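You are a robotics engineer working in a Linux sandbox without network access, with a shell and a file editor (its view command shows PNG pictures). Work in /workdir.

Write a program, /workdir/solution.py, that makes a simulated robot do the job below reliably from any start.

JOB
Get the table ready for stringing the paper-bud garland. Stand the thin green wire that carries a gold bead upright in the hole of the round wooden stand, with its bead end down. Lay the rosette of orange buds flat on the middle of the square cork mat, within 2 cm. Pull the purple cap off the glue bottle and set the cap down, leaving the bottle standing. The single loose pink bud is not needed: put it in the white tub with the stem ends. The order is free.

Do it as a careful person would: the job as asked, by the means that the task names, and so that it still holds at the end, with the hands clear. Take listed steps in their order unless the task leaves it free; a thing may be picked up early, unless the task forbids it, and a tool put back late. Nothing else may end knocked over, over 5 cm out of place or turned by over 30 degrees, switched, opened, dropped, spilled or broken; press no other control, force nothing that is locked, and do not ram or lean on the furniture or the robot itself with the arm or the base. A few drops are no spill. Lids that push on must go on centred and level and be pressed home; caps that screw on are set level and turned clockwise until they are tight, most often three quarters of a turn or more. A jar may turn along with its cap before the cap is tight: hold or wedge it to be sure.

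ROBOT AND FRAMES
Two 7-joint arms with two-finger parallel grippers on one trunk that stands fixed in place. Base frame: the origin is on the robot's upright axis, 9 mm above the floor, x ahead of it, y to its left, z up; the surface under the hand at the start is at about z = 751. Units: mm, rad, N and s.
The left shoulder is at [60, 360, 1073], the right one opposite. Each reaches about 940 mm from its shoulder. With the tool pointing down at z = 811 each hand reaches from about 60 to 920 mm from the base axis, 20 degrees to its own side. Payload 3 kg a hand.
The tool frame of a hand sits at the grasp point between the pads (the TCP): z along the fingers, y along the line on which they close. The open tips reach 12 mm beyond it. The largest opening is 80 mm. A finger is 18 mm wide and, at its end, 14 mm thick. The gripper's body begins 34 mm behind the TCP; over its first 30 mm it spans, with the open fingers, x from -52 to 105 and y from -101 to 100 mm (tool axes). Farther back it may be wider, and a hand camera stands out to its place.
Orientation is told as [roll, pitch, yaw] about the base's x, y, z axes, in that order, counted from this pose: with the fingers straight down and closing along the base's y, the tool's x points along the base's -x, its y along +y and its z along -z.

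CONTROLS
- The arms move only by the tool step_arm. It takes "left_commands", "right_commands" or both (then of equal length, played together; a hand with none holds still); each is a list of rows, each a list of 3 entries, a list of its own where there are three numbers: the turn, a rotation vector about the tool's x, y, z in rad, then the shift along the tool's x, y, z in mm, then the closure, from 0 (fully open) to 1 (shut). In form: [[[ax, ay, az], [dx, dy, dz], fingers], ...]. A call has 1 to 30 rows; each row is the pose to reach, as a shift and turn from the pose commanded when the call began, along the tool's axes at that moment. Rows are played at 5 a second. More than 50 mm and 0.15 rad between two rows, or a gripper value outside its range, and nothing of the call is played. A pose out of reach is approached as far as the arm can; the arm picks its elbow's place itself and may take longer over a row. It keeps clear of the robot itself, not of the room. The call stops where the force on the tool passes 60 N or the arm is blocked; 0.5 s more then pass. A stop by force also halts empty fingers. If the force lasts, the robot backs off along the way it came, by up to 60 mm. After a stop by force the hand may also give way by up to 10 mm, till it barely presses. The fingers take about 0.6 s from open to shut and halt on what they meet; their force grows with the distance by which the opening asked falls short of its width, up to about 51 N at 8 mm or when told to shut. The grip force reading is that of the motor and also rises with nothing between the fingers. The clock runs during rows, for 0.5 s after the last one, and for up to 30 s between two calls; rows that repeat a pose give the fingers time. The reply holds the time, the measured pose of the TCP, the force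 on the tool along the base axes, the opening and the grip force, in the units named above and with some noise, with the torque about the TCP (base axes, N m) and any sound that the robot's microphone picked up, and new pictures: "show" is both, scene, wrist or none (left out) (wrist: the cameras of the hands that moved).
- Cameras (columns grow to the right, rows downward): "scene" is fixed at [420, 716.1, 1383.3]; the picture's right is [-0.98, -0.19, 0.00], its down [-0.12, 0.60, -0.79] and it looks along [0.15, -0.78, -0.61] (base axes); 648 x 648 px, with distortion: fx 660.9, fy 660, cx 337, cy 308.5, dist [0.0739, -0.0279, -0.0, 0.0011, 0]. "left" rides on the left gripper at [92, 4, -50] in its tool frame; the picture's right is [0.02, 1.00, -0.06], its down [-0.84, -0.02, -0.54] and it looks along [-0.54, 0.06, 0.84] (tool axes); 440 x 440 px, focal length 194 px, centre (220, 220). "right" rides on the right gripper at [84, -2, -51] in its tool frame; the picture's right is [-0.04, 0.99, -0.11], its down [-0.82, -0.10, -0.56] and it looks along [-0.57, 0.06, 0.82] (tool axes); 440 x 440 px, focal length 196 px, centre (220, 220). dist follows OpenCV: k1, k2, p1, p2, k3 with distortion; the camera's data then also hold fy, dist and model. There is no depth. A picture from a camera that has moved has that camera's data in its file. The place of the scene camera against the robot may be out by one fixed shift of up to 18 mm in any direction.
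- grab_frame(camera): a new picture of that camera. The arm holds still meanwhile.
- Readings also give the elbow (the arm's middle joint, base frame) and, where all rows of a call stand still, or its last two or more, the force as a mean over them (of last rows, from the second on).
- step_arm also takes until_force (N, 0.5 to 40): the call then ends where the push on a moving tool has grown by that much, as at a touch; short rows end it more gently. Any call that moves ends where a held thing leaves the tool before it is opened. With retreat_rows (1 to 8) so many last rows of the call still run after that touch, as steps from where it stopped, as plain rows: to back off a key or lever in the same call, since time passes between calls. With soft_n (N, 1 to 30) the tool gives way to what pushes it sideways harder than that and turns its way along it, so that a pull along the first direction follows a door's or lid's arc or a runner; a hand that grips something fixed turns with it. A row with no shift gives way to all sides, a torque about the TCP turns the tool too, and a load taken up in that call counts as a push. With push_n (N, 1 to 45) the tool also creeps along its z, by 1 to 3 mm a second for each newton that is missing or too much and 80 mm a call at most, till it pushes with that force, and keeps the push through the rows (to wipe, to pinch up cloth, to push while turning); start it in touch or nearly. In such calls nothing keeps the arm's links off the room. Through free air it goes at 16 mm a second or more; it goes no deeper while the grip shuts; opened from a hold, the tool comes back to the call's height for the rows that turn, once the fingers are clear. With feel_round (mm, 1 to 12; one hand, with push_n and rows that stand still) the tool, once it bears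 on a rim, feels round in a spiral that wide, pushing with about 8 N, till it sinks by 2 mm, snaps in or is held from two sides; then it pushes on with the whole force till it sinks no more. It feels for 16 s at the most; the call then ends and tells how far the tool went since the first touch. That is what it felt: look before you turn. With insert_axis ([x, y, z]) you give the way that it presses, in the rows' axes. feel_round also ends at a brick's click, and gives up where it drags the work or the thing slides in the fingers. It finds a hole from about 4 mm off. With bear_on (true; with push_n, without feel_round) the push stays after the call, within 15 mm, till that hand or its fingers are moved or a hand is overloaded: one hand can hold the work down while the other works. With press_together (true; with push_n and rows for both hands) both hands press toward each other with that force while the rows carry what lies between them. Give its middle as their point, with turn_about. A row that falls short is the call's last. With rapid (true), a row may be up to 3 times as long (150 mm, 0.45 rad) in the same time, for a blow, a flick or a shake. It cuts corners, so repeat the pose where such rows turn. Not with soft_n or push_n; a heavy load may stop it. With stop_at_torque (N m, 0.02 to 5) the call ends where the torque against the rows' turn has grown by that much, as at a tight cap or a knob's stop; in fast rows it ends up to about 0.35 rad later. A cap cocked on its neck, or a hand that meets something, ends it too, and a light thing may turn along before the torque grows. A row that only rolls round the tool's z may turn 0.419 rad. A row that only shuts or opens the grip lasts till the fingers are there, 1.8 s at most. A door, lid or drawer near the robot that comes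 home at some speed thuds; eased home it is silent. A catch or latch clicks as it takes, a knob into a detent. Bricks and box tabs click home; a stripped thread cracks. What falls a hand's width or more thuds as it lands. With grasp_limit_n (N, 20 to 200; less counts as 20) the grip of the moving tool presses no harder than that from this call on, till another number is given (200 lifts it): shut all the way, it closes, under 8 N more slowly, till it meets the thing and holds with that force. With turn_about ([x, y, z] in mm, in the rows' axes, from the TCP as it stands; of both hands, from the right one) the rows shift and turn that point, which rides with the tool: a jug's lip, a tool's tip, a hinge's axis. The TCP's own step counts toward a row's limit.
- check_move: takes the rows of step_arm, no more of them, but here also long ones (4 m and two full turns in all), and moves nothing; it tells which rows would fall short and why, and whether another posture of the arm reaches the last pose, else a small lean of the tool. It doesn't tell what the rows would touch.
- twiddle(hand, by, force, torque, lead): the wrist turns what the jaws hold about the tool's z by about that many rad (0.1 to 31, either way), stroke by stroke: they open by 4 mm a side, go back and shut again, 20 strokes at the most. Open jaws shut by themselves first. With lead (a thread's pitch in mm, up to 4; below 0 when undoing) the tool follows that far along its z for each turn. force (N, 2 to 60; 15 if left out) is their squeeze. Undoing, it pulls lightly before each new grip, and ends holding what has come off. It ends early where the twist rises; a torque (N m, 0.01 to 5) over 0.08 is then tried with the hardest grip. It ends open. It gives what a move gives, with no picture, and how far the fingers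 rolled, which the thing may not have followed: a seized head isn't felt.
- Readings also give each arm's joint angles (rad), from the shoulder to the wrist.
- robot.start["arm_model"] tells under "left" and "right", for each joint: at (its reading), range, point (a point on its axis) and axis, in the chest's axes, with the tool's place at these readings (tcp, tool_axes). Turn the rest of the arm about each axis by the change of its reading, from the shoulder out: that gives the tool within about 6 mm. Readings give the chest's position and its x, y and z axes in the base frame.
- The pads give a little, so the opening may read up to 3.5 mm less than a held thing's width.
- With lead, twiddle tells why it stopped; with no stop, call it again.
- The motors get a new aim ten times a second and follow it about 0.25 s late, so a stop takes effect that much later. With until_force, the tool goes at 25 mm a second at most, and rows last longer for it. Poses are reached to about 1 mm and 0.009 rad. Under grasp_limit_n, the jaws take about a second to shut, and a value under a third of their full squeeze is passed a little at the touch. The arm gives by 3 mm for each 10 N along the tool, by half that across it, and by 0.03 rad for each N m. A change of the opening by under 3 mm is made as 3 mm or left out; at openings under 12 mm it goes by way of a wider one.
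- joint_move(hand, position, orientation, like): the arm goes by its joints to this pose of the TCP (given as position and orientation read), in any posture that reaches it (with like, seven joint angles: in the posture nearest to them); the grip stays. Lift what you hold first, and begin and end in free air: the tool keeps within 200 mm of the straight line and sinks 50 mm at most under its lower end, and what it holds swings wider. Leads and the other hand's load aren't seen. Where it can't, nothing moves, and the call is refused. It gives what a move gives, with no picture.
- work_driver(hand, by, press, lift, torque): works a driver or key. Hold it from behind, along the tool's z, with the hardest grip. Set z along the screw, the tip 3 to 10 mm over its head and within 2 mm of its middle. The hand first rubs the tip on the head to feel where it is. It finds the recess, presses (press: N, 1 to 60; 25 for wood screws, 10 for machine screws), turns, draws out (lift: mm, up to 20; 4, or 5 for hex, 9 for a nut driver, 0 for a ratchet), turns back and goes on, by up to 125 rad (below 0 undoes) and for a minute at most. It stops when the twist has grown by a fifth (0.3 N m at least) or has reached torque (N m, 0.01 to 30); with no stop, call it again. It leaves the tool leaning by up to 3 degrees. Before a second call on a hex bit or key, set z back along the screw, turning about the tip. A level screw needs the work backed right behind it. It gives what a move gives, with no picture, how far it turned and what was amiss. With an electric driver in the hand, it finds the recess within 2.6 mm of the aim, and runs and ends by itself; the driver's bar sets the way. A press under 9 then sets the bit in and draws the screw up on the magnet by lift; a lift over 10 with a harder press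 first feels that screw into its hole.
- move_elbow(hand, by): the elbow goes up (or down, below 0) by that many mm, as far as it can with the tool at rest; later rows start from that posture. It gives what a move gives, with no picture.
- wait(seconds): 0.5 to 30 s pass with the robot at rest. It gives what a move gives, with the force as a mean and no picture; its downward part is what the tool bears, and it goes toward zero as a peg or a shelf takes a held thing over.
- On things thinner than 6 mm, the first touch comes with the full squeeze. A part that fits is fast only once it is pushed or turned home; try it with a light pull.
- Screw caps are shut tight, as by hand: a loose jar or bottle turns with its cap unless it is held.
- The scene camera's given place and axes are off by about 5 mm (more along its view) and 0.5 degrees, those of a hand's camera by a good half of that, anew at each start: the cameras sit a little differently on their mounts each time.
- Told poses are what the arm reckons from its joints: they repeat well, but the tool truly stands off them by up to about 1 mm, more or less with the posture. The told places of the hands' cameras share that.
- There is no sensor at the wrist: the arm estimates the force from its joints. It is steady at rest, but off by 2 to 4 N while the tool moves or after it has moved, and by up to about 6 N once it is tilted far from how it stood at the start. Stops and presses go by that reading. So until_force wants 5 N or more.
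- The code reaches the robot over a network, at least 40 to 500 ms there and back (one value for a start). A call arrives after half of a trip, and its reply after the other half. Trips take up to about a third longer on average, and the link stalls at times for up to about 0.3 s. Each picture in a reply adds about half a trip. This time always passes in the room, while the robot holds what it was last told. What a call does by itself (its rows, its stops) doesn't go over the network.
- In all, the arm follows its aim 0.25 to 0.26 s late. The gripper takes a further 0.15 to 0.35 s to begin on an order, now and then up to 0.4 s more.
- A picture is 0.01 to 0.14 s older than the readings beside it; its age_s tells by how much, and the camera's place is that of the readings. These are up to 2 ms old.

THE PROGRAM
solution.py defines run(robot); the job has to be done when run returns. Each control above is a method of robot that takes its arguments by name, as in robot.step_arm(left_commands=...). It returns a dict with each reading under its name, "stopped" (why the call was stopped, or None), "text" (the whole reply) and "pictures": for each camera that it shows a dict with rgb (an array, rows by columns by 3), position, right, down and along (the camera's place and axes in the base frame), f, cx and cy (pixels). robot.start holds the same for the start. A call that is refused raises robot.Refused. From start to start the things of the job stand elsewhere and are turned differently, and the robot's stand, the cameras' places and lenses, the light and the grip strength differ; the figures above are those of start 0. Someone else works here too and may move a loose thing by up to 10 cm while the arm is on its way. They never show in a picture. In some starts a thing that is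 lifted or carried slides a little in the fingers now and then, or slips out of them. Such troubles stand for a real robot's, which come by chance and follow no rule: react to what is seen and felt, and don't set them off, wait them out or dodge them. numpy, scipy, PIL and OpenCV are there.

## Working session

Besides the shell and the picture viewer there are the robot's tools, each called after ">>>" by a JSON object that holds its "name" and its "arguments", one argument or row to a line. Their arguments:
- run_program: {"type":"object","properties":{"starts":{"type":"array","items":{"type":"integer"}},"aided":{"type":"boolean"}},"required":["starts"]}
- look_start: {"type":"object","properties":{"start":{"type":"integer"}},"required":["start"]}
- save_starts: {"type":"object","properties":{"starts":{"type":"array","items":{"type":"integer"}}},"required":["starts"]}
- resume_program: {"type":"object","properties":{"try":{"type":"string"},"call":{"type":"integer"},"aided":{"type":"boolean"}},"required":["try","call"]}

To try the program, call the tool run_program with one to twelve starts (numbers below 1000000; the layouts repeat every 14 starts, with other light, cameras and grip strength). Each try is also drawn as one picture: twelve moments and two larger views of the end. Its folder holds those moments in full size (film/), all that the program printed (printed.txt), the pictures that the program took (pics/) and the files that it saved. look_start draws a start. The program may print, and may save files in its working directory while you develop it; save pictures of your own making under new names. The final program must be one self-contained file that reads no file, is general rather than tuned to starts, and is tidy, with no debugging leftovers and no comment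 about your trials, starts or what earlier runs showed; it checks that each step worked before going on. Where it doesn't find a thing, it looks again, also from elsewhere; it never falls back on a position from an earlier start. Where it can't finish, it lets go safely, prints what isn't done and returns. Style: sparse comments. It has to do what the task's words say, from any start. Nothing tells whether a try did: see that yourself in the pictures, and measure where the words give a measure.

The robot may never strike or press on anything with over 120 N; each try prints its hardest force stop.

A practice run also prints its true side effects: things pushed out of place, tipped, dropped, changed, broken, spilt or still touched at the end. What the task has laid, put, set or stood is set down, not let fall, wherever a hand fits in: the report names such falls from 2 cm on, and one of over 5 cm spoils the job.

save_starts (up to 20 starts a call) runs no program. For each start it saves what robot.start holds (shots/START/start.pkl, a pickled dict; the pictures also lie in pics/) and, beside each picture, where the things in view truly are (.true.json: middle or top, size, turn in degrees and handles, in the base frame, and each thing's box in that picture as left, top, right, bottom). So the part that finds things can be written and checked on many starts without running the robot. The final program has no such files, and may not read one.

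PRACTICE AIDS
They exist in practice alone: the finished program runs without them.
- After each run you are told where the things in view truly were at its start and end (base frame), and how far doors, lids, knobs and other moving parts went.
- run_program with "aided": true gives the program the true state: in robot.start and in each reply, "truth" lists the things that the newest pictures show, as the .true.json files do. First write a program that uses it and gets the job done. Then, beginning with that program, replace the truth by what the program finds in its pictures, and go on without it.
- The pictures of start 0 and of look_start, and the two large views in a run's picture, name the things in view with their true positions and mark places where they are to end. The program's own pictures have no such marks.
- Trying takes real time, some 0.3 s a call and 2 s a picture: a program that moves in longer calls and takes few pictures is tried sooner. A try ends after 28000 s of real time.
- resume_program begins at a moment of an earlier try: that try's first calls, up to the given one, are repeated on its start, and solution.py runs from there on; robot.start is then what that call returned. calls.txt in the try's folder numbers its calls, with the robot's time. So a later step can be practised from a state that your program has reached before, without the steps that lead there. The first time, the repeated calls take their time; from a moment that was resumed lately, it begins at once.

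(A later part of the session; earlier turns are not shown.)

```bash
cd /workdir && sed -n 1130,1560p solution.py
```

```text
        self.mounts = {arm.side: np.zeros(6) for arm in arms}
        self.tints = {arm.side: np.ones(3) for arm in arms}
        self.marks, self.things, self.ground = [], {}, None
        self.seen, self.placed = set(), set()
        self.sought = ['mat', 'tub', 'stand', 'bottle', 'rosette', 'bud', 'wire']

    def station(self, arm, x, y, height, yaw, lean):
        return tool((x, y * arm.outward, self.table + height), yaw * arm.outward, lean)

    def look(self, arm):
        picture = self.link.robot.grab_frame(camera=arm.side)['pictures'][arm.side]
        return View(picture, arm.side, arm.pose, self.mounts[arm.side], self.tints[arm.side])

    def go_both(self, station):
        goals = {arm: self.station(arm, *station) for arm in self.arms}
        count = max(len(arm.line(goal, 45)) for arm, goal in goals.items())
        rows = {arm: arm.line(goal, 45, count) for arm, goal in goals.items()}
        stopped = self.link.play({arm: r + r[-1:] for arm, r in rows.items()})
        if stopped:
            raise Trouble(f'the hands {stopped}')

    def survey(self, stations):
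        """Looks over the whole table with both hands and leaves them parked."""
        views = []
        for station in stations:
            self.go_both(station)
            views += [self.look(arm) for arm in self.arms]
        self.go_both(PARKED)
        if not self.marks:
            self.balance_colours(views)
            self.marks = [(s.kind, s.view, s.view.project(at(s.xy, self.table + KINDS[kind].middle)))
                          for kind in self.sought if KINDS[kind].middle
                          for s in self.sightings(kind, views) if s.score > .75]
            self.calibrate()
            for view in views:
                view.remount(self.mounts[view.side])
        self.seen = {kind for kind in self.sought if self.locate(kind, views)}
        self.ground = Ground(views, self.table, [self.things[kind] for kind in self.seen])

    def calibrate(self):
        """Finds how the cameras sit on their brackets and the height of the table, from the things seen by both."""
        kinds = sorted({kind for kind, _, _ in self.marks})
        places = [np.median([view.on_plane(pixel, self.table + KINDS[k].middle)
                             for k, view, pixel in self.marks if k == kind], 0) for kind in kinds]

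        def misfit(guess):
            mounts, table = dict(zip(self.mounts, guess[:12].reshape(2, 6) * MOUNT_SPREAD)), guess[12]
            places = dict(zip(kinds, guess[13:].reshape(-1, 2)))
            for view in {view for _, view, _ in self.marks}:
                view.remount(mounts[view.side])
            errors = [view.project(at(places[kind], table + KINDS[kind].middle)) - pixel
                      for kind, view, pixel in self.marks]
            return np.r_[np.ravel(errors) / .4, guess[:12], (table - self.table) / (.2 if self.felt else 30)]

        best = least_squares(misfit, np.r_[np.zeros(12), self.table, np.ravel(places)], loss='soft_l1', f_scale=1.5).x
        self.mounts = dict(zip(self.mounts, best[:12].reshape(2, 6) * MOUNT_SPREAD))
        if not self.felt:
            self.table = best[12]

    def balance_colours(self, views):
        """Finds each camera's colour cast from the white tub."""
        if not self.locate('tub', views):
            return
        inside = at(self.things['tub'].xy + circles((10, 20, 30, 36)), self.table + TUB_TOP).reshape(-1, 3)
        for side in self.tints:
            whites = np.vstack([view.read(view.raw, inside) for view in views if view.side == side])
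            whites = whites[(whites.max(1) < 250) & (whites.min(1) > .6 * whites.max(1))]
            if len(whites) > 40:
                self.tints[side] = np.median(whites / whites.mean(1, keepdims=True), 0)
        for view in views:
            view.recolour(self.tints[view.side])

    def note_touch(self, height):
        if not self.felt or abs(height - self.table) < 3:
            first, self.table, self.felt = not self.felt, height, True
            if first:
                self.calibrate()

    def sightings(self, kind, views, within=np.inf):
        """The sightings, one from each picture, of the place that the pictures support best."""
        centre = self.things[kind].xy if kind in self.things else np.zeros(2)
        found = [replace(s, view=view) for view in views for s in KINDS[kind].finder(view, self.table, self.things)
                 if s.score > .3 and norm(s.xy - centre) < within]
        found.sort(key=lambda s: s.score)
        groups = [list({s.view: s for s in found if s.agrees(lead)}.values()) for lead in found if lead.score > .45]
        return max(groups, key=lambda group: sum(s.score ** 3 for s in group), default=[])

    def is_at(self, kind, xy):
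        return kind in self.things and norm(self.things[kind].xy - xy) < 25

    def locate(self, kind, views, within=np.inf):
        group = self.sightings(kind, views, within)
        strayed = group and kind in self.placed and not self.is_at(kind, group[0].xy)
        if not group or len(views) > 1 and sum(s.score for s in group) < (1.5 if strayed else .75):
            return None
        weights = [s.score ** 3 / s.view.pixel_size(at(s.xy, self.table)) ** 2 for s in group]
        best = group[np.argmax(weights)]
        self.things[kind] = replace(best, xy=np.average([s.xy for s in group], 0, weights))
        return self.things[kind]

    def check(self, kind, arm):
        """Finds the thing anew from where the hand is, and notices if the bottle has been moved."""
        view = self.look(arm)
        if kind != 'bottle' and 'bottle' in self.things:
            for bottle in self.sightings('bottle', [view], 150):
                if bottle.score > .6 and norm(bottle.xy - self.things['bottle'].xy) > 12:
                    self.things['bottle'] = bottle
        return self.locate(kind, [view], 150)

    def obstacles(self, *ignored, wire_up=False):
        things = [thing for thing in self.things.values() if thing.kind not in ignored]
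        if 'wire' in self.placed or wire_up and 'stand' in self.things:
            things.append(replace(self.things['stand'], kind='standing wire'))
        return Obstacles(self.ground, self.table, things, SCRAP_HEIGHT if 'clutter' in ignored else CLUTTER_HEIGHT)

    def free_spots(self, obstacles, radius, step=5):
        """Places on the cloth with that much room round them, and a cost for being cramped or hard to reach."""
        room = obstacles.room[::step, ::step]
        spots, room = GRID.xy[::step, ::step][room > radius], room[room > radius]
        reach = np.minimum(*(norm(spots - arm.chain.shoulder[:2]) for arm in self.arms))
        return spots, 16 * ramp(room, radius + 40, radius) + 50 * (ramp(reach, 420, 300) + ramp(reach, 700, 830))


# ---------------------------------------------------------------- the job

HOVER, CARRY, FINGERTIP = 150, 62, 12
HANDY_PLACE = (540, -40)
MOST_ROUNDS, MOST_TRIES, SLIP_WEIGHT = 50, 7, .5
ASKEW = (0, -25, 25, 180, 155, 205)
GENTLE_GRIP, FIRM_GRIP, FULL_GRIP = 20, 30, 200
LEAST_SQUEEZE, MOST_SQUEEZE = 4.5, 8.5
# The wire is held by its bead; in the tool's axes these are the bead's place and the way to the tip.
WIRE_LEAN, MOST_WIRE_TILT, THREAD_DEPTH, THREAD_REACH, WIRE_RELEASE = 25, 10, 13, 944, 32
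PROBES = np.vstack([(0, 0), *circles(1.2, 6), *circles(2.4, 12)])
THREAD_LEAN = 90 + np.degrees(WIRE_SLOPE) - WIRE_LEAN
BEAD_SEAT, WIRE_WAY = np.array([3., 0., 8.3]), turn('y', -THREAD_LEAN)[:, 2]
WIRE_RUN = np.linspace(WIRE_STUB, WIRE_STUB - WIRE_LENGTH, 15)
# Taken with the opposite lean, its long end points ahead like a cane.
CANE_LEAN, CANE_SEAT = 42, np.array([-4.5, 0., 8.])
CANE_POINTS = CANE_SEAT + np.outer(WIRE_RUN, turn('y', -WIRE_LEAN - CANE_LEAN) @ WIRE_WAY)
CANE_TOUCH = CANE_POINTS[-3:-1].mean(0)
STROKE, MOST_STROKES = 32, 5
COLLAR_HOLD, BODY_HOLD, CAP_HOLD, PULL, PULL_OPENING, PULL_RETREAT = 90, 62, 121.5, 32, 36, 70
# A fallen cap is taken aslant, with its middle at this place in the tool, and stood up by leaning the other way.
CAP_SEAT, CAP_TAKING_LEAN, CAP_STANDING_LEAN = np.array([-.5, 0., 11.2]), 30, 52
SLANTS = {'wire': (BEAD_RADIUS, WIRE_LEAN, BEAD_SEAT), 'cane': (BEAD_RADIUS, -CANE_LEAN, CANE_SEAT),
          'bead': (BEAD_RADIUS, 0, (FINGERTIP - BEAD_RADIUS) * UP), 'cap': (CAP_RADIUS, CAP_TAKING_LEAN, CAP_SEAT)}


@dataclass
class Grasp:
    """How a thing is taken: the opening before, the gap that shows it is held, and its extent in the hand."""
    opening: float
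    gaps: tuple
    points: np.ndarray


GRASPS = {
    'bud': Grasp(30, (1.5, 12), box((-28, 28), (-5, 5), (5, 12))),
    'rosette': Grasp(76, (36, 58), box((-27, 27), (-27, 27), (4, 12))),
    'cap': Grasp(27, (5, 27), box((-14, 14), (-7, 7), (0, 19))),
    'wire': Grasp(25, (8, 15), BEAD_SEAT + np.outer(WIRE_RUN, WIRE_WAY)),
    'bottle': Grasp(56, (16, 24), np.zeros((0, 3))),
}


@dataclass
class Load:
    """What a hand holds, and where it can be set down if things go wrong."""
    kind: str
    points: np.ndarray
    refuge: Pose
    joints: np.ndarray


def tracked(pose, before, after):
    """The pose, shifted and turned as the thing's estimate was."""
    period = 360 if before.fallen and after.fallen else KINDS[before.kind].symmetry
    angle = (after.yaw - before.yaw + period / 2) % period - period / 2 if period else 0.
    return pose.turned(turn('z', angle), at(before.xy, 0.)).moved(at(after.xy - before.xy, after.base - before.base))


def seated(point, yaw, lean, seat):
    """The pose in which that place of the tool is at the point."""
    pose = tool(point, yaw, lean)
    return pose.moved(-pose.axes @ seat)


def upright(point, yaw):
    """The pose, leaning toward the yaw, in which the held wire stands with its tip on that point."""
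    return seated(point + WIRE_STUB * UP, yaw + 180, -THREAD_LEAN, BEAD_SEAT)


class Job:
    def __init__(self, robot):
        self.link = Link(robot)
        self.arms = [Arm(self.link, side) for side in ('left', 'right')]
        self.scene = Scene(self.link, self.arms)
        self.things, self.placed = self.scene.things, self.scene.placed
        self.failures = Counter()
        self.blocked_grasps, self.squeeze = [], LEAST_SQUEEZE
        self.bottle_home = self.stand_home = None
        self.cap_off = self.wire_seen_up = False

    @property
    def table(self):
        return self.scene.table

    def other(self, arm):
        return self.arms[1 - self.arms.index(arm)]

    # Getting about

    def travel(self, arm, joints, floor):
        if not arm.load and abs(arm.gap - arm.opening) > 4:
            arm.open(arm.opening)
        tips = finger_points(arm.gap)
        if arm.load:
            tips = np.vstack([tips, arm.load.points])
        for _ in range(3):
            stops = way_round(arm, joints, self.scene.obstacles(), tips, self.other(arm), floor)
            if not stops:
                break
            for stop in stops:
                arm.swing(stop)
                if not arm.stands_like(stop):
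                    break
            else:
                return
        arm.missed.append(arm.chain.forward(joints[None])[0][0])
        raise Trouble(f'there is no clear way for the {arm.side} hand')

    def park(self, arm):
        if arm.load:
            self.let_go(arm)
        goal = self.scene.station(arm, *PARKED)
        joints = arm.chain.solve(goal, HOME_JOINTS)
        if norm(arm.pose.position - goal.position) > 40 or not arm.stands_like(joints):
            arm.opening = 80.
            try:
                self.travel(arm, joints, HOVER + 50)
            except Trouble:
                arm.rise(goal.position[2])
                if self.other(arm).load or arm.pose.position[2] < self.table + 240:
                    raise
                arm.swing(joints)

    def survey(self, *stations):
        if self.scene.ground:
            for arm in self.arms:
                self.park(arm)
        self.scene.survey(stations or (NEAR, FAR))
        for arm in self.arms:
            arm.parked_neighbour = cKDTree(self.other(arm).outline())

    def look_closely(self, kind):
        """Looks from four sides round the place where the thing was last."""
        self.things[kind].score, place, views = 0, at(self.things[kind].xy, self.table), []
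        arm = min(self.arms, key=lambda arm: norm(place - arm.chain.shoulder))
        for spin in (-90, 0, 90, 180):
            routes = [[tool(place, bearing(place - arm.chain.shoulder), lean, spin).backed(HOVER - 15)]
                      for lean in (0, 20, 40)]
            if plan := choose((0, 10, 20), Leg(arm, routes, self.scene.obstacles(), arm.opening)):
                self.travel(arm, plan.start, HOVER)
                views.append(self.scene.look(arm))
        self.park(arm)
        if self.scene.locate(kind, views, 200):
            self.scene.seen.add(kind)

    def need(self, *kinds):
        for kind in kinds:
            if kind in self.things.keys() - self.scene.seen - {'bottle'}:
                self.look_closely(kind)
        for stations in ((OUTWARD, FAR, INWARD, NEAR), (CLOSE_IN, OUTER, FAR_INWARD, FAR, NEAR)):
            if not self.scene.seen.issuperset(kinds):
                self.survey(*stations)
        for kind in kinds:
            if kind not in self.scene.seen:
                raise Trouble(f'the {kind} is not to be seen')

    def confirm(self, kind, arm):
        """Looks at the thing from where the hand is, and if need be from higher up."""
        thing = self.scene.check(kind, arm)
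        if not thing:
            arm.rise(max(self.table + HOVER + 50, arm.pose.position[2] + 15))
            thing = self.scene.check(kind, arm)
        if not thing:
            self.scene.seen.discard(kind)
            raise Trouble(f'the {kind} is not where it was')
        return thing

    def approach(self, kind, make_plan, looks, floor=HOVER + 20):
        """Goes through the first poses of a plan, looking at the thing; plans anew if it has been moved.

        Returns the plan and its route, corrected by what was seen last.
        """
        for _ in range(4):
            plan = make_plan()
            if not plan:
                raise Trouble(f'the {kind} is out of reach')
            arm, before, bottle = plan.arm, self.things[kind], self.things.get('bottle')
            self.park(self.other(arm))
            if not arm.load:
                arm.opening = plan.legs[0].opening
            self.travel(arm, plan.start, floor)
            route = plan.route
            for k in range(looks):
                arm.move(route[k])
                after = self.confirm(kind, arm)
                route = [tracked(pose, before, after) for pose in plan.route]
                if (norm(after.xy - before.xy) > 12 or norm(route[0].rotation_to(plan.route[0])) > .25
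                        or kind != 'bottle' and self.things.get('bottle') is not bottle):
                    if k:
                        arm.move(plan.route[0])
                    break
            else:
                if looks and norm(arm.pose.position - route[looks - 1].position) > 16:
                    arm.move(route[looks - 1])
                return plan, route
        raise Trouble(f'the {kind} does not stay put')

    def touch_down(self, arm, pose, above, below):
        """Goes down to the pose by feel. Returns how far over it the hand met something, or None."""
        arm.move(pose.raised(above), 15)
        height = None
        while arm.feel(UP * (pose.position[2] - below - arm.pose.position[2])):
            earlier, height = height, arm.pose.position[2] - pose.position[2]
            if height < 2.5 or earlier is not None and earlier - height < 1.5:
                return height
        return None

    def withdraw(self, arm):
        back = arm.pose.backed(45)
        arm.move(back if arm.reaches(back) else arm.pose.raised(35), 20)
        arm.rise(self.table + HOVER)

    def set_down(self, arm, pose, play=(-6, 14)):
        """Lowers the load until it bears, lets go and withdraws."""
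        kind = arm.load.kind
        height = self.touch_down(arm, pose, CAP_LENGTH + 4, 8)
        if height is None or not play[0] < height < play[1]:
            raise Trouble(f'the {kind} did not come down where it should')
        if kind in ('bud', 'rosette'):
            with suppress(Slip):
                arm.nudge(1.3 * UP)
        arm.open(min(arm.gap + 18, 80), gently=True)
        self.withdraw(arm)

    def rest_plan(self, arm, kind, spots, costs, poses):
        """Where to set a thing down. The poses are for one at the origin; the first sets it down, others take it."""
        obstacles, costs = self.scene.obstacles(), costs + norm(spots - arm.pose.position[:2]) / 12
        options = list(product(np.argsort(costs)[:60], range(0, 360, 30)))
        legs = []
        for pose in poses:
            ends = [pose.turned(turn('z', yaw), 0.).moved(at(spots[k], self.table)) for k, yaw in options]
            legs.append(Leg(arm, [[end.raised(42), end] for end in ends], obstacles, 30))
        costs = [costs[k] + 5 * norm(arm.pose.rotation_to(end)) for (k, _), (_, end) in zip(options, legs[0].routes)]
        if plan := choose(costs, *legs):
            return plan
        raise Trouble(f'there is no room to set the {kind} down')

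    # Taking small things from the table

    def taking_plan(self, arm, thing, costs, routes, opening, ignored):
        within = {TUB_FLOOR: 'tub', MAT_TOP: 'mat'}.get(thing.base)
        grasps = stack(routes)[:, -1]
        for blocked in self.blocked_grasps:
            alike = abs(grasps.axes[..., 1] @ blocked.axes[:, 1]) > .95
            costs = costs + 45 * alike * ramp(norm(grasps.position - blocked.position), 20, 2)
        return choose(costs, Leg(arm, routes, self.scene.obstacles(thing.kind, within, *ignored), opening))

    def grasp_plan(self, arm, kind, *ignored):
        """The fingers come straight down; a fallen cap can also be taken by its two ends."""
        def plan(turns, shifts=(0,), opening=GRASPS[kind].opening, extra=0):
            costs, routes = [], []
            for angle, shift, hover in product(turns, shifts, (HOVER, CARRY + 10)):
                yaw = thing.yaw + angle
                pose = tool(at(thing.xy + shift * heading(yaw), self.table + thing.base), yaw)
                routes.append([pose.raised(by) for by in (hover, CARRY, FINGERTIP + 20, FINGERTIP)])
                costs.append(extra + 8 * (angle % 45 > 0) + abs(shift) / 2 + 25 * (hover < HOVER))
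            return self.taking_plan(arm, thing, costs, routes, opening, ignored)

        thing = self.things[kind]
        if thing.fallen:
            return cheapest([plan(ASKEW, (0, -7, 7)), plan((90, 270), (0, -5, 5), CAP_LENGTH + 13, 10)])
        return plan(ASKEW if kind == 'bud' else range(0, 360, 45))

    def slant_plan(self, arm, kind, *ignored, holds=(), turns=(0,)):
        """The fingers lean along the lying thing."""
        thing, costs, routes = self.things[kind], [], []
        point = at(thing.xy, self.table + thing.base)
        for hold, angle in product(holds or [kind], turns):
            height, lean, seat = SLANTS[hold]
            over, grasp = tool(point, thing.yaw + angle), seated(point + height * UP, thing.yaw + angle, lean, seat)
            routes += [[over.raised(HOVER), over.raised(CARRY), grasp.raised(TALL + 4), grasp],
                       [grasp.backed(70).raised(70), grasp.raised(CARRY - FINGERTIP), grasp.raised(TALL + 4), grasp]]
            costs += [80 * heading(angle)[1] ** 2 + abs(lean) / 5 + extra for extra in (0, 15)]
        return self.taking_plan(arm, thing, costs, routes, GRASPS[kind].opening, ignored)

    def pick(self, kind, arm, planner):
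        aslant = planner != self.grasp_plan
        # A fallen wire has just been seen from all sides; a single picture would add nothing to that.
        looks = 0 if kind == 'wire' and self.things[kind].fallen else 3 - aslant
        plan, route = self.approach(kind, lambda: planner(arm, kind), looks)
        if aslant:
            self.travel(arm, arm.chain.solve(route[2], plan.postures[0][2]), 0)
        slack = 3 if self.scene.felt else 9
        beside = self.scene.obstacles(kind).highest(*[route[-1].position[:2]] * 2, arm.opening / 2 + 18)
        height = self.touch_down(arm, route[-1], slack + 6 + min(beside, TALL), slack + 2)
        if height is None or height > slack + 1.5:
            self.blocked_grasps.append(route[-1])
            raise Trouble(f'the fingers did not get down beside the {kind}')
        if kind != 'wire' or self.things[kind].base:
            arm.nudge(.7 * UP)
        if kind == 'rosette':
            arm.pinch(2 * ROSETTE_RADIUS - self.squeeze)
            self.squeeze = min(self.squeeze + 1, MOST_SQUEEZE)
        else:
            arm.shut(GENTLE_GRIP, 6.5 if kind == 'wire' else 0)
        low, high = GRASPS[kind].gaps
        if not low < arm.gap < high:
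            raise Trouble(f'the fingers did not shut on the {kind}')
        if kind == 'wire':
            arm.shut(FULL_GRIP)
        thing = self.things.pop(kind)
        self.placed.discard(kind)
        arm.load = Load(kind, GRASPS[kind].points, arm.pose, arm.joints)
        arm.move(arm.pose.raised(self.table + CARRY - arm.pose.position[2]), 12)
        if not self.holds(arm):
            raise Slip(f'the {kind} did not come up with the fingers')
        if not thing.base:
```

```bash
cd /workdir && sed -n 1560,2046p solution.py
```

```text
        if not thing.base:
            self.scene.note_touch(self.table + height)
        return thing

    def holds(self, arm):
        """Whether the load is still in the fingers; the gap can't tell that of the soft rosette."""
        kind, pose = arm.load.kind, arm.pose
        if kind == 'rosette':
            view = self.scene.look(arm)
            return view.read(view.green, pose.place(lathe(((9, 8), (12, 8), (15, 8))))).mean() > .1
        low, high = GRASPS[kind].gaps
        return low < arm.gap < high and arm.reading('grasp_force') > 3

    def able_arm(self, kind, *planners):
        """The arm that can best carry out all these plans for the thing; the bottle is moved if it is in the way."""
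        def cost(plans):
            return sum(plan.cost for plan in plans) if plans else np.inf

        def best(*ignored):
            choices = ([planner(arm, kind, *ignored) for planner in planners] for arm in self.arms)
            return min(filter(all, choices), key=cost, default=None)

        found = best()
        if cost(found) > 120 and 'bottle' in self.things and cost(unhindered := best('bottle')) < cost(found) - 60:
            self.move_bottle_aside(unhindered)
            self.survey()
            found = best()
        if not found:
            raise Trouble(f'no hand can bring the {kind} to its place')
        return found[0].arm

    # The bud and the rosette

    def laying_plan(self, arm, target, *ignored):
        height = self.table + FINGERTIP + {'tub': TUB_FLOOR, 'mat': MAT_TOP}[target]
        thing = self.things[target]
        poses = [tool(at(thing.xy, height), thing.yaw + yaw) for yaw in range(0, 360, 30)]
        routes = [[pose.raised(self.table + CARRY - height), pose] for pose in poses]
        return choose([0] * len(routes), Leg(arm, routes, self.scene.obstacles(target, *ignored), 50))

    def transfer(self, kind, target):
        self.need(kind, target)
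        arm = self.able_arm(kind, self.grasp_plan, lambda arm, *ignored: self.laying_plan(arm, target, *ignored))
        thing = self.pick(kind, arm, self.grasp_plan)
        _, route = self.approach(target, lambda: self.laying_plan(arm, target), 1, CARRY)
        self.set_down(arm, route[-1])
        self.things[kind] = replace(thing, xy=self.things[target].xy)
        self.confirm(kind, arm)
        self.placed.add(kind)

    def bud_is_away(self):
        return 'bud' in self.placed and self.things['tub'].covers(self.things['bud'].xy, np.subtract(TUB_SIZE, 10))

    def rosette_is_laid(self):
        return 'rosette' in self.placed and norm(self.things['rosette'].xy - self.things['mat'].xy) < 11

    # Moving the bottle

    def bottle_spots(self):
        """Free places for the bottle, from which it can come back past the standing wire, and their costs."""
        start, obstacles = self.things['bottle'].xy, self.scene.obstacles('bottle', wire_up=True)
        spots, costs = self.scene.free_spots(obstacles, BOTTLE_RADIUS + 22)
        near = norm(spots - start) < 480
        spots, costs = spots[near], costs[near]
        hurdles, flanks = np.array([[obstacles.highest(start, spot, radius) for spot in spots]
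                                    for radius in (BOTTLE_RADIUS, 70)])
        costs += norm(spots - start) / 12 + hurdles / 2 + 30 * (flanks > TALL)
        return spots[hurdles <= TALL], costs[hurdles <= TALL]

    def carrying_plan(self, goal):
        """The way bends round what lies between if it can, and the fingers close along it."""
        start, obstacles = self.things['bottle'].xy, self.scene.obstacles('bottle')
        course, ways, costs, routes = bearing(goal - start), [], [], []
        for share, bulge in product((.3, .7), (0, -20, 20, -40, 40, -70, 70)):
            corner = start + share * (goal - start) + bulge * heading(course + 90)
            lift = 5 + 1.1 * max(obstacles.highest(end, corner, BOTTLE_RADIUS) for end in (start, goal))
            ways.append((lift + abs(bulge) / 12, lift, corner))
        ways = sorted(ways, key=lambda way: way[0])[:3] + ways[:1]
        for (cost, lift, corner), angle, lean in product(ways, range(0, 360, 30), (0, 20, 40, 60)):
            pose = tool(at(start, 0.), course + angle, lean)
            pose = pose.raised(self.table + COLLAR_HOLD - pose.place(finger_points(0))[:, 2].min())
            way = [pose.moved(at(xy - start, lift))
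                   for xy in (start, (start + corner) / 2, corner, (corner + goal) / 2, goal)]
            routes.append([pose.raised(95), pose.raised(50), pose, *way, way[-1].raised(-lift)])
            costs.append(cost + lean ** 2 / 80 + 14 * abs(heading(angle)[0]))
        return cheapest(choose(costs, Leg(arm, routes, obstacles, GRASPS['bottle'].opening)) for arm in self.arms)

    def collar_in_picture(self, arm):
        view = self.scene.look(arm)
        pixels = view.project(arm.pose.position) + square(45, 61)
        return np.average(pixels, 0, sample(view.violet, pixels) + 1e-6)

    def grip_collar(self, arm, pose):
        arm.move(pose, 8, until_force=8)
        low, high = GRASPS['bottle'].gaps
        if arm.shut(FIRM_GRIP) > high:
            arm.open(GRASPS['bottle'].opening, gently=True)
            pose = pose.raised(3.5)
            arm.move(pose)
            arm.shut(FIRM_GRIP)
        if not low < arm.gap < high:
            raise Trouble('the fingers did not shut on the collar of the bottle')
        arm.load = Load('bottle', GRASPS['bottle'].points, pose, arm.joints)
        return pose

    def carry_bottle(self, goal):
        """Carries the bottle by its collar, just clear of the table; sets it down early if it slides in the fingers."""
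        plan, route = self.approach('bottle', lambda: self.carrying_plan(goal), 2, HOVER + 50)
        arm, bottle, obstacles = plan.arm, self.things['bottle'], self.scene.obstacles('bottle')
        if self.bottle_home is None:
            self.bottle_home = bottle.xy
        pose, lift = self.grip_collar(arm, route[2]), route[3].position[2] - route[2].position[2]
        seat = self.collar_in_picture(arm)
        for xy in filled([bottle.xy, route[5].position[:2], goal], 24):
            there = pose.moved(at(xy - bottle.xy, 0.))
            arm.move(there.raised(lift), 7)
            self.things['bottle'] = replace(bottle, xy=xy)
            if not self.holds(arm):
                raise Slip('the bottle has left the fingers')
            if not obstacles.highest(xy, xy, BOTTLE_RADIUS):
                arm.load.refuge = there
                if norm(self.collar_in_picture(arm) - seat) > 3:
                    break
        height = self.touch_down(arm, there, min(lift, 20), 6)
        if height is None or height > 14:
            raise Trouble('the bottle did not come down where it should')
        arm.open(GRASPS['bottle'].opening, gently=True)
        arm.move(there.raised(95), 20)
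        if norm(self.confirm('bottle', arm).xy - xy) < 4:
            self.things['bottle'].xy = xy
        if norm(xy - goal) > 1:
            raise Slip('the bottle slid in the fingers')

    def move_bottle_aside(self, plans):
        self.need('bottle')
        points = np.vstack([stack(plan.route).place(HAND_POINTS).reshape(-1, 3) for plan in plans]
                           + [plan.arm.chain.link_points(plan.start[None])[0] for plan in plans])
        points = points[points[:, 2] < self.table + BOTTLE_TOP + 60]
        spots, costs = self.bottle_spots()
        distances = cKDTree(points[:, :2]).query(spots)[0]
        costs = np.where(distances > 70, costs + 20 * ramp(distances, 130, 70), np.inf)
        totals = {k: costs[k] + plan.cost for k in np.argsort(costs)[:8]
                  if np.isfinite(costs[k]) and (plan := self.carrying_plan(spots[k]))}
        if not totals:
            raise Trouble('there is no room to move the bottle aside')
        self.carry_bottle(spots[min(totals, key=totals.get)])

    def bottle_is_home(self):
        return self.bottle_home is None or norm(self.things['bottle'].xy - self.bottle_home) < 20

    def return_bottle(self):
        self.need('bottle')
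        spots, _ = self.scene.free_spots(self.scene.obstacles('bottle'), BOTTLE_RADIUS + 4, 1)
        offsets = norm(spots - self.bottle_home)
        for k in np.argsort(offsets)[:(offsets < 42).sum():12]:
            if self.carrying_plan(spots[k]):
                self.bottle_home = spots[k]
                return self.carry_bottle(spots[k])
        raise Trouble('the place of the bottle is not to be reached')

    # The cap

    def uncapping_plan(self, spots, costs):
        """One hand holds the bottle from its own side, the other pulls the cap up from across."""
        obstacles, plans = self.scene.obstacles('bottle'), []
        for holder in self.arms:
            options = list(product(range(len(spots)), (-85, -70, -100, -55, -115, -40)))
            holds, pulls = [], []
            for k, yaw in options:
                hold = tool(at(spots[k], self.table + BODY_HOLD), yaw * holder.outward, 85, 180).backed(2)
                pull = tool(at(spots[k], self.table + CAP_HOLD), yaw * holder.outward + 180, 25)
                holds.append([hold.backed(60).raised(110), hold.backed(60), hold])
                pulls.append([pull.backed(40).raised(30), pull, pull.raised(PULL)])
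            plans.append(choose([costs[k] + abs(yaw + 85) / 10 for k, yaw in options],
                                Leg(holder, holds, obstacles, 80),
                                Leg(self.other(holder), pulls, obstacles, PULL_OPENING)))
        return cheapest(plans)

    def cap_rest_plan(self, arm, start, *poses):
        """A place close by, but off the table's edge, the bottle's way home and the work on the wire."""
        spots, costs = self.scene.free_spots(self.scene.obstacles(), 36)
        off_way = cKDTree(np.linspace(self.things['bottle'].xy, self.bottle_home, 30)).query(spots)[0]
        costs += norm(spots - start.position[:2]) / 6 + 60 * ramp(off_way, 90, 45)
        costs += 12 * ramp(GRID.read(self.scene.ground.inset, spots), 200, 80)
        for kind in self.things.keys() & {'wire', 'stand'}:
            costs += 40 * ramp(norm(spots - self.things[kind].xy), 190, 120)
        return self.rest_plan(arm, 'cap', spots, costs, poses)

    def rest_cap(self, arm, plan):
        if not self.holds(arm):
            raise Slip('the cap did not stay in the fingers')
        self.travel(arm, plan.start, CARRY)
        self.set_down(arm, plan.route[-1], (-8, 20))
        self.things['cap'] = Thing('cap', plan.route[-1].position[:2], score=0, fallen=len(plan.legs) > 1)
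        self.placed.add('cap')

    def cap_is_on(self, arm):
        view = self.scene.look(arm)
        axis = at(self.things['bottle'].xy, self.table) + np.outer(np.arange(112, 122), UP)
        return view.read(view.violet, axis[:, None] + at(circles(1.5, 4)[0], 0.)).mean() > .5

    def cap_is_down(self):
        return 'cap' in self.placed and not self.things['cap'].fallen

    def fetch_cap(self):
        """Stands up a cap that has fallen; where there is no room for that, lays it where there is."""
        self.need('cap')
        slant = self.things['cap'].fallen and cheapest(self.slant_plan(arm, 'cap') for arm in self.arms)
        if slant and slant.cost < 46:
            arm = slant.arm
            self.pick('cap', arm, self.slant_plan)
            poses = [seated((CAP_LENGTH / 2 + 1) * UP, 0, -CAP_STANDING_LEAN, CAP_SEAT)]
        else:
            arm = self.able_arm('cap', self.grasp_plan)
            cap = self.pick('cap', arm, self.grasp_plan)
            poses = [arm.load.refuge.moved(-at(cap.xy, self.table + cap.base))]
            poses += [seated(CAP_RADIUS * UP, cap.yaw, CAP_TAKING_LEAN, CAP_SEAT)] * cap.fallen
        self.rest_cap(arm, self.cap_rest_plan(arm, arm.pose, *poses))

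    def uncap(self):
        if self.cap_off:
            return self.fetch_cap()
        self.need('bottle')

        def in_place():
            return self.uncapping_plan([self.things['bottle'].xy], [0])

        plan = in_place()
        if not plan:
            spots, costs = self.bottle_spots()
            costs += norm(spots - HANDY_PLACE) / 10
            order = np.argsort(costs)[:150]
            plan = self.uncapping_plan(spots[order], costs[order])
            if not plan:
                raise Trouble('there is no room to hold the bottle')
            self.carry_bottle(plan.legs[1].routes[plan.option][1].position[:2])
        plan, route = self.approach('bottle', in_place, 2, HOVER + 50)
        holder, puller = plan.arm, self.other(plan.arm)
        if self.bottle_home is None:
            self.bottle_home = self.things['bottle'].xy
        if self.failures['cap'] and not self.cap_is_on(holder):
            return self.note_cap_off()
        holder.move(route[-1], 10, until_force=10)
        if not 30 < holder.shut(FULL_GRIP) < 44:
            raise Trouble('the fingers did not shut on the bottle')
        across = holder.pose.axes[:2, 1]
        centre = self.things['bottle'].xy
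        self.things['bottle'] = replace(self.things['bottle'],
                                        xy=centre + across * (across @ (holder.pose.position[:2] - centre)))
        rest = self.pull_cap(holder, puller, plan)
        holder.feel(-8 * UP)
        holder.open(gently=True)
        self.withdraw(holder)
        self.park(holder)
        self.rest_cap(puller, rest)

    def note_cap_off(self):
        self.cap_off = True
        self.scene.sought.append('cap')

    def pull_cap(self, holder, puller, plan):
        hover, grip, _ = plan.legs[1].routes[plan.option]
        shift = at(self.things['bottle'].xy - grip.position[:2], 0.)
        puller.opening = PULL_OPENING
        self.travel(puller, plan.postures[1][0], HOVER + 50)
        puller.move(hover.moved(shift))
        puller.move(grip.moved(shift), 8, until_force=10)
        if not 5 < puller.shut(FULL_GRIP) < 15:
            raise Trouble('the fingers did not shut on the cap')
        retreat = -PULL_RETREAT * unit(at(grip.axes[:, 2], 0.))
        standing = Pose((CAP_HOLD - CAP_PROFILE[0][1]) * UP, grip.axes)
        rest = self.cap_rest_plan(puller, puller.pose.moved(retreat), standing)
        puller.nudge(PULL * UP, 2)
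        if self.cap_is_on(holder):
            raise Trouble('the cap did not come off')
        self.note_cap_off()
        puller.load = Load('cap', GRASPS['cap'].points, rest.route[-1], rest.start)
        puller.shut(GENTLE_GRIP)
        puller.nudge(retreat)
        return rest

    # The wire

    def threading_plan(self, arm, *ignored):
        stand, costs, routes = self.things['stand'], [], []
        radial = bearing(stand.xy - arm.chain.shoulder[:2])
        for swing in range(-120, 121, 8):
            pose = upright(at(stand.xy, self.table + STAND_TOP), radial + swing)
            routes.append([pose.moved(turn('z', radial + swing) @ shift)
                           for shift in ((-50, 20, 50), (-24, 10, 12), (0, 0, 0), (0, 0, -THREAD_DEPTH))])
            costs.append(abs(swing) / 20)

        def plan(penalty, *more):
            obstacles = self.scene.obstacles('stand', *ignored, *more)
            return choose(np.add(costs, penalty), Leg(arm, routes, obstacles, WIRE_RELEASE, STRETCHED))

        # The height of clutter is only guessed, and the hand comes down on it by feel.
        return plan(0) or plan(100, 'clutter')

    def overreach(self, xy):
        return min(norm(at(xy, self.table + STAND_TOP) - arm.chain.shoulder) for arm in self.arms) - THREAD_REACH

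    def cane_plan(self, arm, kind, *ignored):
        return self.slant_plan(arm, kind, *ignored, holds=['cane'])

    def askew_plan(self, arm, kind, *ignored):
        turns = np.add.outer((0, 180), (0, -22, 22, -44, 44)).ravel()
        return self.slant_plan(arm, kind, *ignored, holds=['wire', 'cane', 'bead'], turns=turns)

    def lay_wire_anew(self):
        """Takes the bead from whatever side it can, and lays the wire where there is room all round it."""
        arm = self.able_arm('wire', self.askew_plan)
        wire = self.pick('wire', arm, self.askew_plan)
        line = at(wire.xy + np.outer(WIRE_RUN, heading(wire.yaw)), self.table + wire.base)
        bead = at(wire.xy, line[0, 2] + BEAD_RADIUS)
        arm.load.points = arm.load.refuge.local(line)
        poses = [arm.load.refuge] + [seated(bead, wire.yaw, *SLANTS[hold][1:]) for hold in ('wire', 'cane')]
        spots, costs = self.scene.free_spots(self.scene.obstacles(), WIRE_LENGTH / 2 - 10)
        costs = 3 * costs + norm(spots - HANDY_PLACE) / 6
        plan = self.rest_plan(arm, 'wire', spots, costs, [pose.moved(-line.mean(0)) for pose in poses])
        self.travel(arm, plan.start, CARRY)
        self.set_down(arm, plan.route[-1])

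    def drawing_plan(self, arm, *ignored):
        """The wire's long end reaches aslant behind the stand and pushes it square to its own length."""
        start, costs, routes = self.things['stand'].xy, [], []
        radial, obstacles = bearing(start - arm.chain.shoulder[:2]), self.scene.obstacles('stand', *ignored)
        for side, swing in product((-1, 1), range(16, 49, 4)):
            yaw = radial + side * swing
            push = at(heading(yaw + side * 90), 0.)
            goals = start + np.outer(np.arange(8, STROKE + 1, 2), push[:2])
            goal = next((xy for xy in goals if self.overreach(xy) < -5), goals[-1])
            cost = norm(goal - self.stand_home) + 4 * max(self.overreach(goal), 0)
            cost += 25 * (obstacles.highest(start, goal, STAND_RADIUS - 6) > SCRAP_HEIGHT)
            for dip in (0, 8, 16):
                touch = at(start, self.table + STAND_TOP / 2) - STAND_RADIUS * push
                pose = seated(touch, yaw + 180, dip - CANE_LEAN, CANE_TOUCH)
                beside = pose.moved(-9 * push)
                routes.append([beside.moved(at(-20 * heading(radial), 45.)), beside, pose.moved(at(goal - start, 0.))])
                costs.append(cost + dip / 3 + obstacles.tip_hazard(stack(routes[-1]).place(CANE_POINTS)).sum())
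        return choose(costs, Leg(arm, routes, obstacles, 2 * BEAD_RADIUS, STRETCHED))

    def draw_stand_nearer(self):
        """Slides the stand the little way that it takes to reach its hole, with the wire as a cane."""
        arm = self.able_arm('wire', self.cane_plan, self.drawing_plan)
        self.pick('wire', arm, self.cane_plan)
        arm.load.points = CANE_POINTS
        for _ in range(MOST_STROKES):
            _, (_, beside, drawn) = self.approach('stand', lambda: self.drawing_plan(arm), 1, CARRY)
            arm.move(beside, 5, until_force=8)
            arm.move(drawn, 3)
            arm.nudge(8 * unit(beside.position - drawn.position))
            arm.move(arm.pose.raised(45), 15)
            if not self.holds(arm):
                raise Slip('the wire has left the fingers')
            if self.overreach(self.confirm('stand', arm).xy) < 1:
                return self.let_go(arm)
        raise Trouble('the stand does not come nearer')

    def stand_wire(self):
        self.need('wire', 'stand')
        if self.stand_home is None or norm(self.things['stand'].xy - self.stand_home) > 50:
            self.stand_home = self.things['stand'].xy
        far = self.overreach(self.things['stand'].xy) > 3
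        taking, using = (self.cane_plan, self.drawing_plan) if far else (self.slant_plan, self.threading_plan)
        if able := [arm for arm in self.arms if using(arm, 'wire', 'bottle')]:
            direct = cheapest(taking(arm, 'wire', 'bottle') for arm in able)
            askew = cheapest(self.askew_plan(arm, 'wire', 'bottle') for arm in self.arms)
            if askew and (self.things['wire'].fallen or not direct or direct.cost > askew.cost + 80):
                return self.lay_wire_anew()
        if far:
            return self.draw_stand_nearer()
        arm = self.able_arm('wire', self.slant_plan, self.threading_plan)
        self.pick('wire', arm, self.slant_plan)
        _, route = self.approach('stand', lambda: self.threading_plan(arm), 1, CARRY)
        self.thread(arm, route[1], route[2])
        arm.nudge(1.3 * UP)
        arm.open(WIRE_RELEASE, gently=True)
        arm.move(arm.pose.backed(45), 10)
        self.placed.add('wire')
        for _ in range(2):
            self.wire_seen_up = shows_wire_standing(self.scene.look(arm), self.table, self.things['stand'])
            if self.wire_seen_up:
                return self.withdraw(arm)
            arm.nudge(12 * (arm.pose.axes[:, 1] + UP))
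        raise Trouble('the wire does not stand')

    def wire_stands(self):
        return self.wire_seen_up and 'wire' in self.placed - self.scene.seen

    def wire_tip(self, arm, view):
        pose = arm.pose
        found = self.holds(arm) and find_held_wire(view, pose.position + pose.axes @ BEAD_SEAT, pose.axes @ WIRE_WAY)
        if not found or found[1] @ -UP < np.cos(np.radians(MOST_WIRE_TILT)):
            arm.missed.append(pose)
            raise Slip('the wire has slipped in the fingers')
        return found[0]

    def tip_and_hole(self, arm, beside):
        for shift in (0, 20, -8):
            arm.move(beside.moved(shift * np.cross(unit(at(beside.axes[:, 2], 0.)), UP)), 15)
            view = self.scene.look(arm)
            tip, hole = self.wire_tip(arm, view), find_hole(view, self.table, self.things['stand'])
            if hole is not None:
                self.things['stand'].xy = hole
                return tip, hole
        arm.missed.append(beside)
        raise Trouble('the hole is not to be seen')

    def thread(self, arm, beside, pose):
        """Sets the tip over the hole by eye, and probes round that place until it sinks in."""
        for offset in PROBES:
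            tip, hole = self.tip_and_hole(arm, beside)
            arm.settle(arm.pose.moved(at(hole + offset - tip[:2], 0.)))
            arm.feel(UP * (pose.position[2] - THREAD_DEPTH - 4 - arm.pose.position[2]))
            depth = pose.position[2] - arm.pose.position[2]
            if depth > 7:
                self.wire_tip(arm, self.scene.look(arm))
                return
            arm.nudge(max(depth + 10, 6) * UP)
        raise Trouble('the wire does not find the hole')

    # The whole

    def put_back(self, arm):
        load = arm.load
        if load.kind == 'bottle':
            arm.move(load.refuge.raised(max(arm.pose.position[2] - load.refuge.position[2], 8)), 9)
        else:
            arm.move(arm.pose.raised(25), 12)
            self.travel(arm, arm.chain.solve(load.refuge.raised(45), load.joints), CARRY)
        self.touch_down(arm, load.refuge, 8 if load.kind == 'bottle' else 25, 10)

    def let_go(self, arm, right_here=False):
        """Sets down what the hand still holds, and brings it clear."""
        if arm.load:
            held = self.holds(arm)
            if held and right_here:
                arm.feel(UP * (self.table - arm.pose.position[2]))
            elif held:
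                self.put_back(arm)
            self.things[arm.load.kind] = Thing(arm.load.kind, arm.pose.position[:2], score=0, fallen=not held)
        if arm.closed:
            arm.open(min(arm.gap + (30 if arm.load else 18), 80), gently=True)
        if arm.pose.position[2] < self.table + HOVER + 20:
            self.withdraw(arm)

    def recover(self):
        self.link.call(self.link.robot.wait, seconds=1)
        for arm in sorted(self.arms, key=lambda arm: (bool(arm.load), -arm.pose.position[2])):
            for right_here in (False, False, True, True):
                with suppress(Trouble):
                    self.let_go(arm, right_here)
                    if self.other(arm).load:
                        self.park(arm)
                    break

    def do(self):
        steps = {
            'bud': ('put the pink bud in the tub', self.bud_is_away, lambda: self.transfer('bud', 'tub')),
            'rosette': ('lay the rosette on the mat', self.rosette_is_laid, lambda: self.transfer('rosette', 'mat')),
            'cap': ('pull the cap off and set it down', self.cap_is_down, self.uncap),
            'wire': ('stand the wire in its hole', self.wire_stands, self.stand_wire),
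            'bottle': ('put the bottle back', self.bottle_is_home, self.return_bottle),
        }
        for _ in range(MOST_ROUNDS):
            kind, name = 'table', 'look over the table'
            try:
                self.survey(*(() if self.scene.ground else (NEAR, OUTWARD, FAR, INWARD)))
                kind = next((kind for kind, (_, done, _) in steps.items()
                             if self.failures[kind] < MOST_TRIES and not done()), None)
                if not kind:
                    break
                name, _, step = steps[kind]
                step()
            except (Trouble, LookupError, ValueError, cv2.error) as trouble:
                print(f'Could not {name}: {trouble}.')
                self.failures[kind] += SLIP_WEIGHT if isinstance(trouble, Slip) else 1
                self.recover()
                if self.failures['table'] >= MOST_TRIES:
                    break
        undone = [name for name, done, _ in steps.values() if not done()]
        print('Not done: ' + '; '.join(undone) + '.' if undone else 'The table is ready.')


def run(robot):
    Job(robot).do()
```

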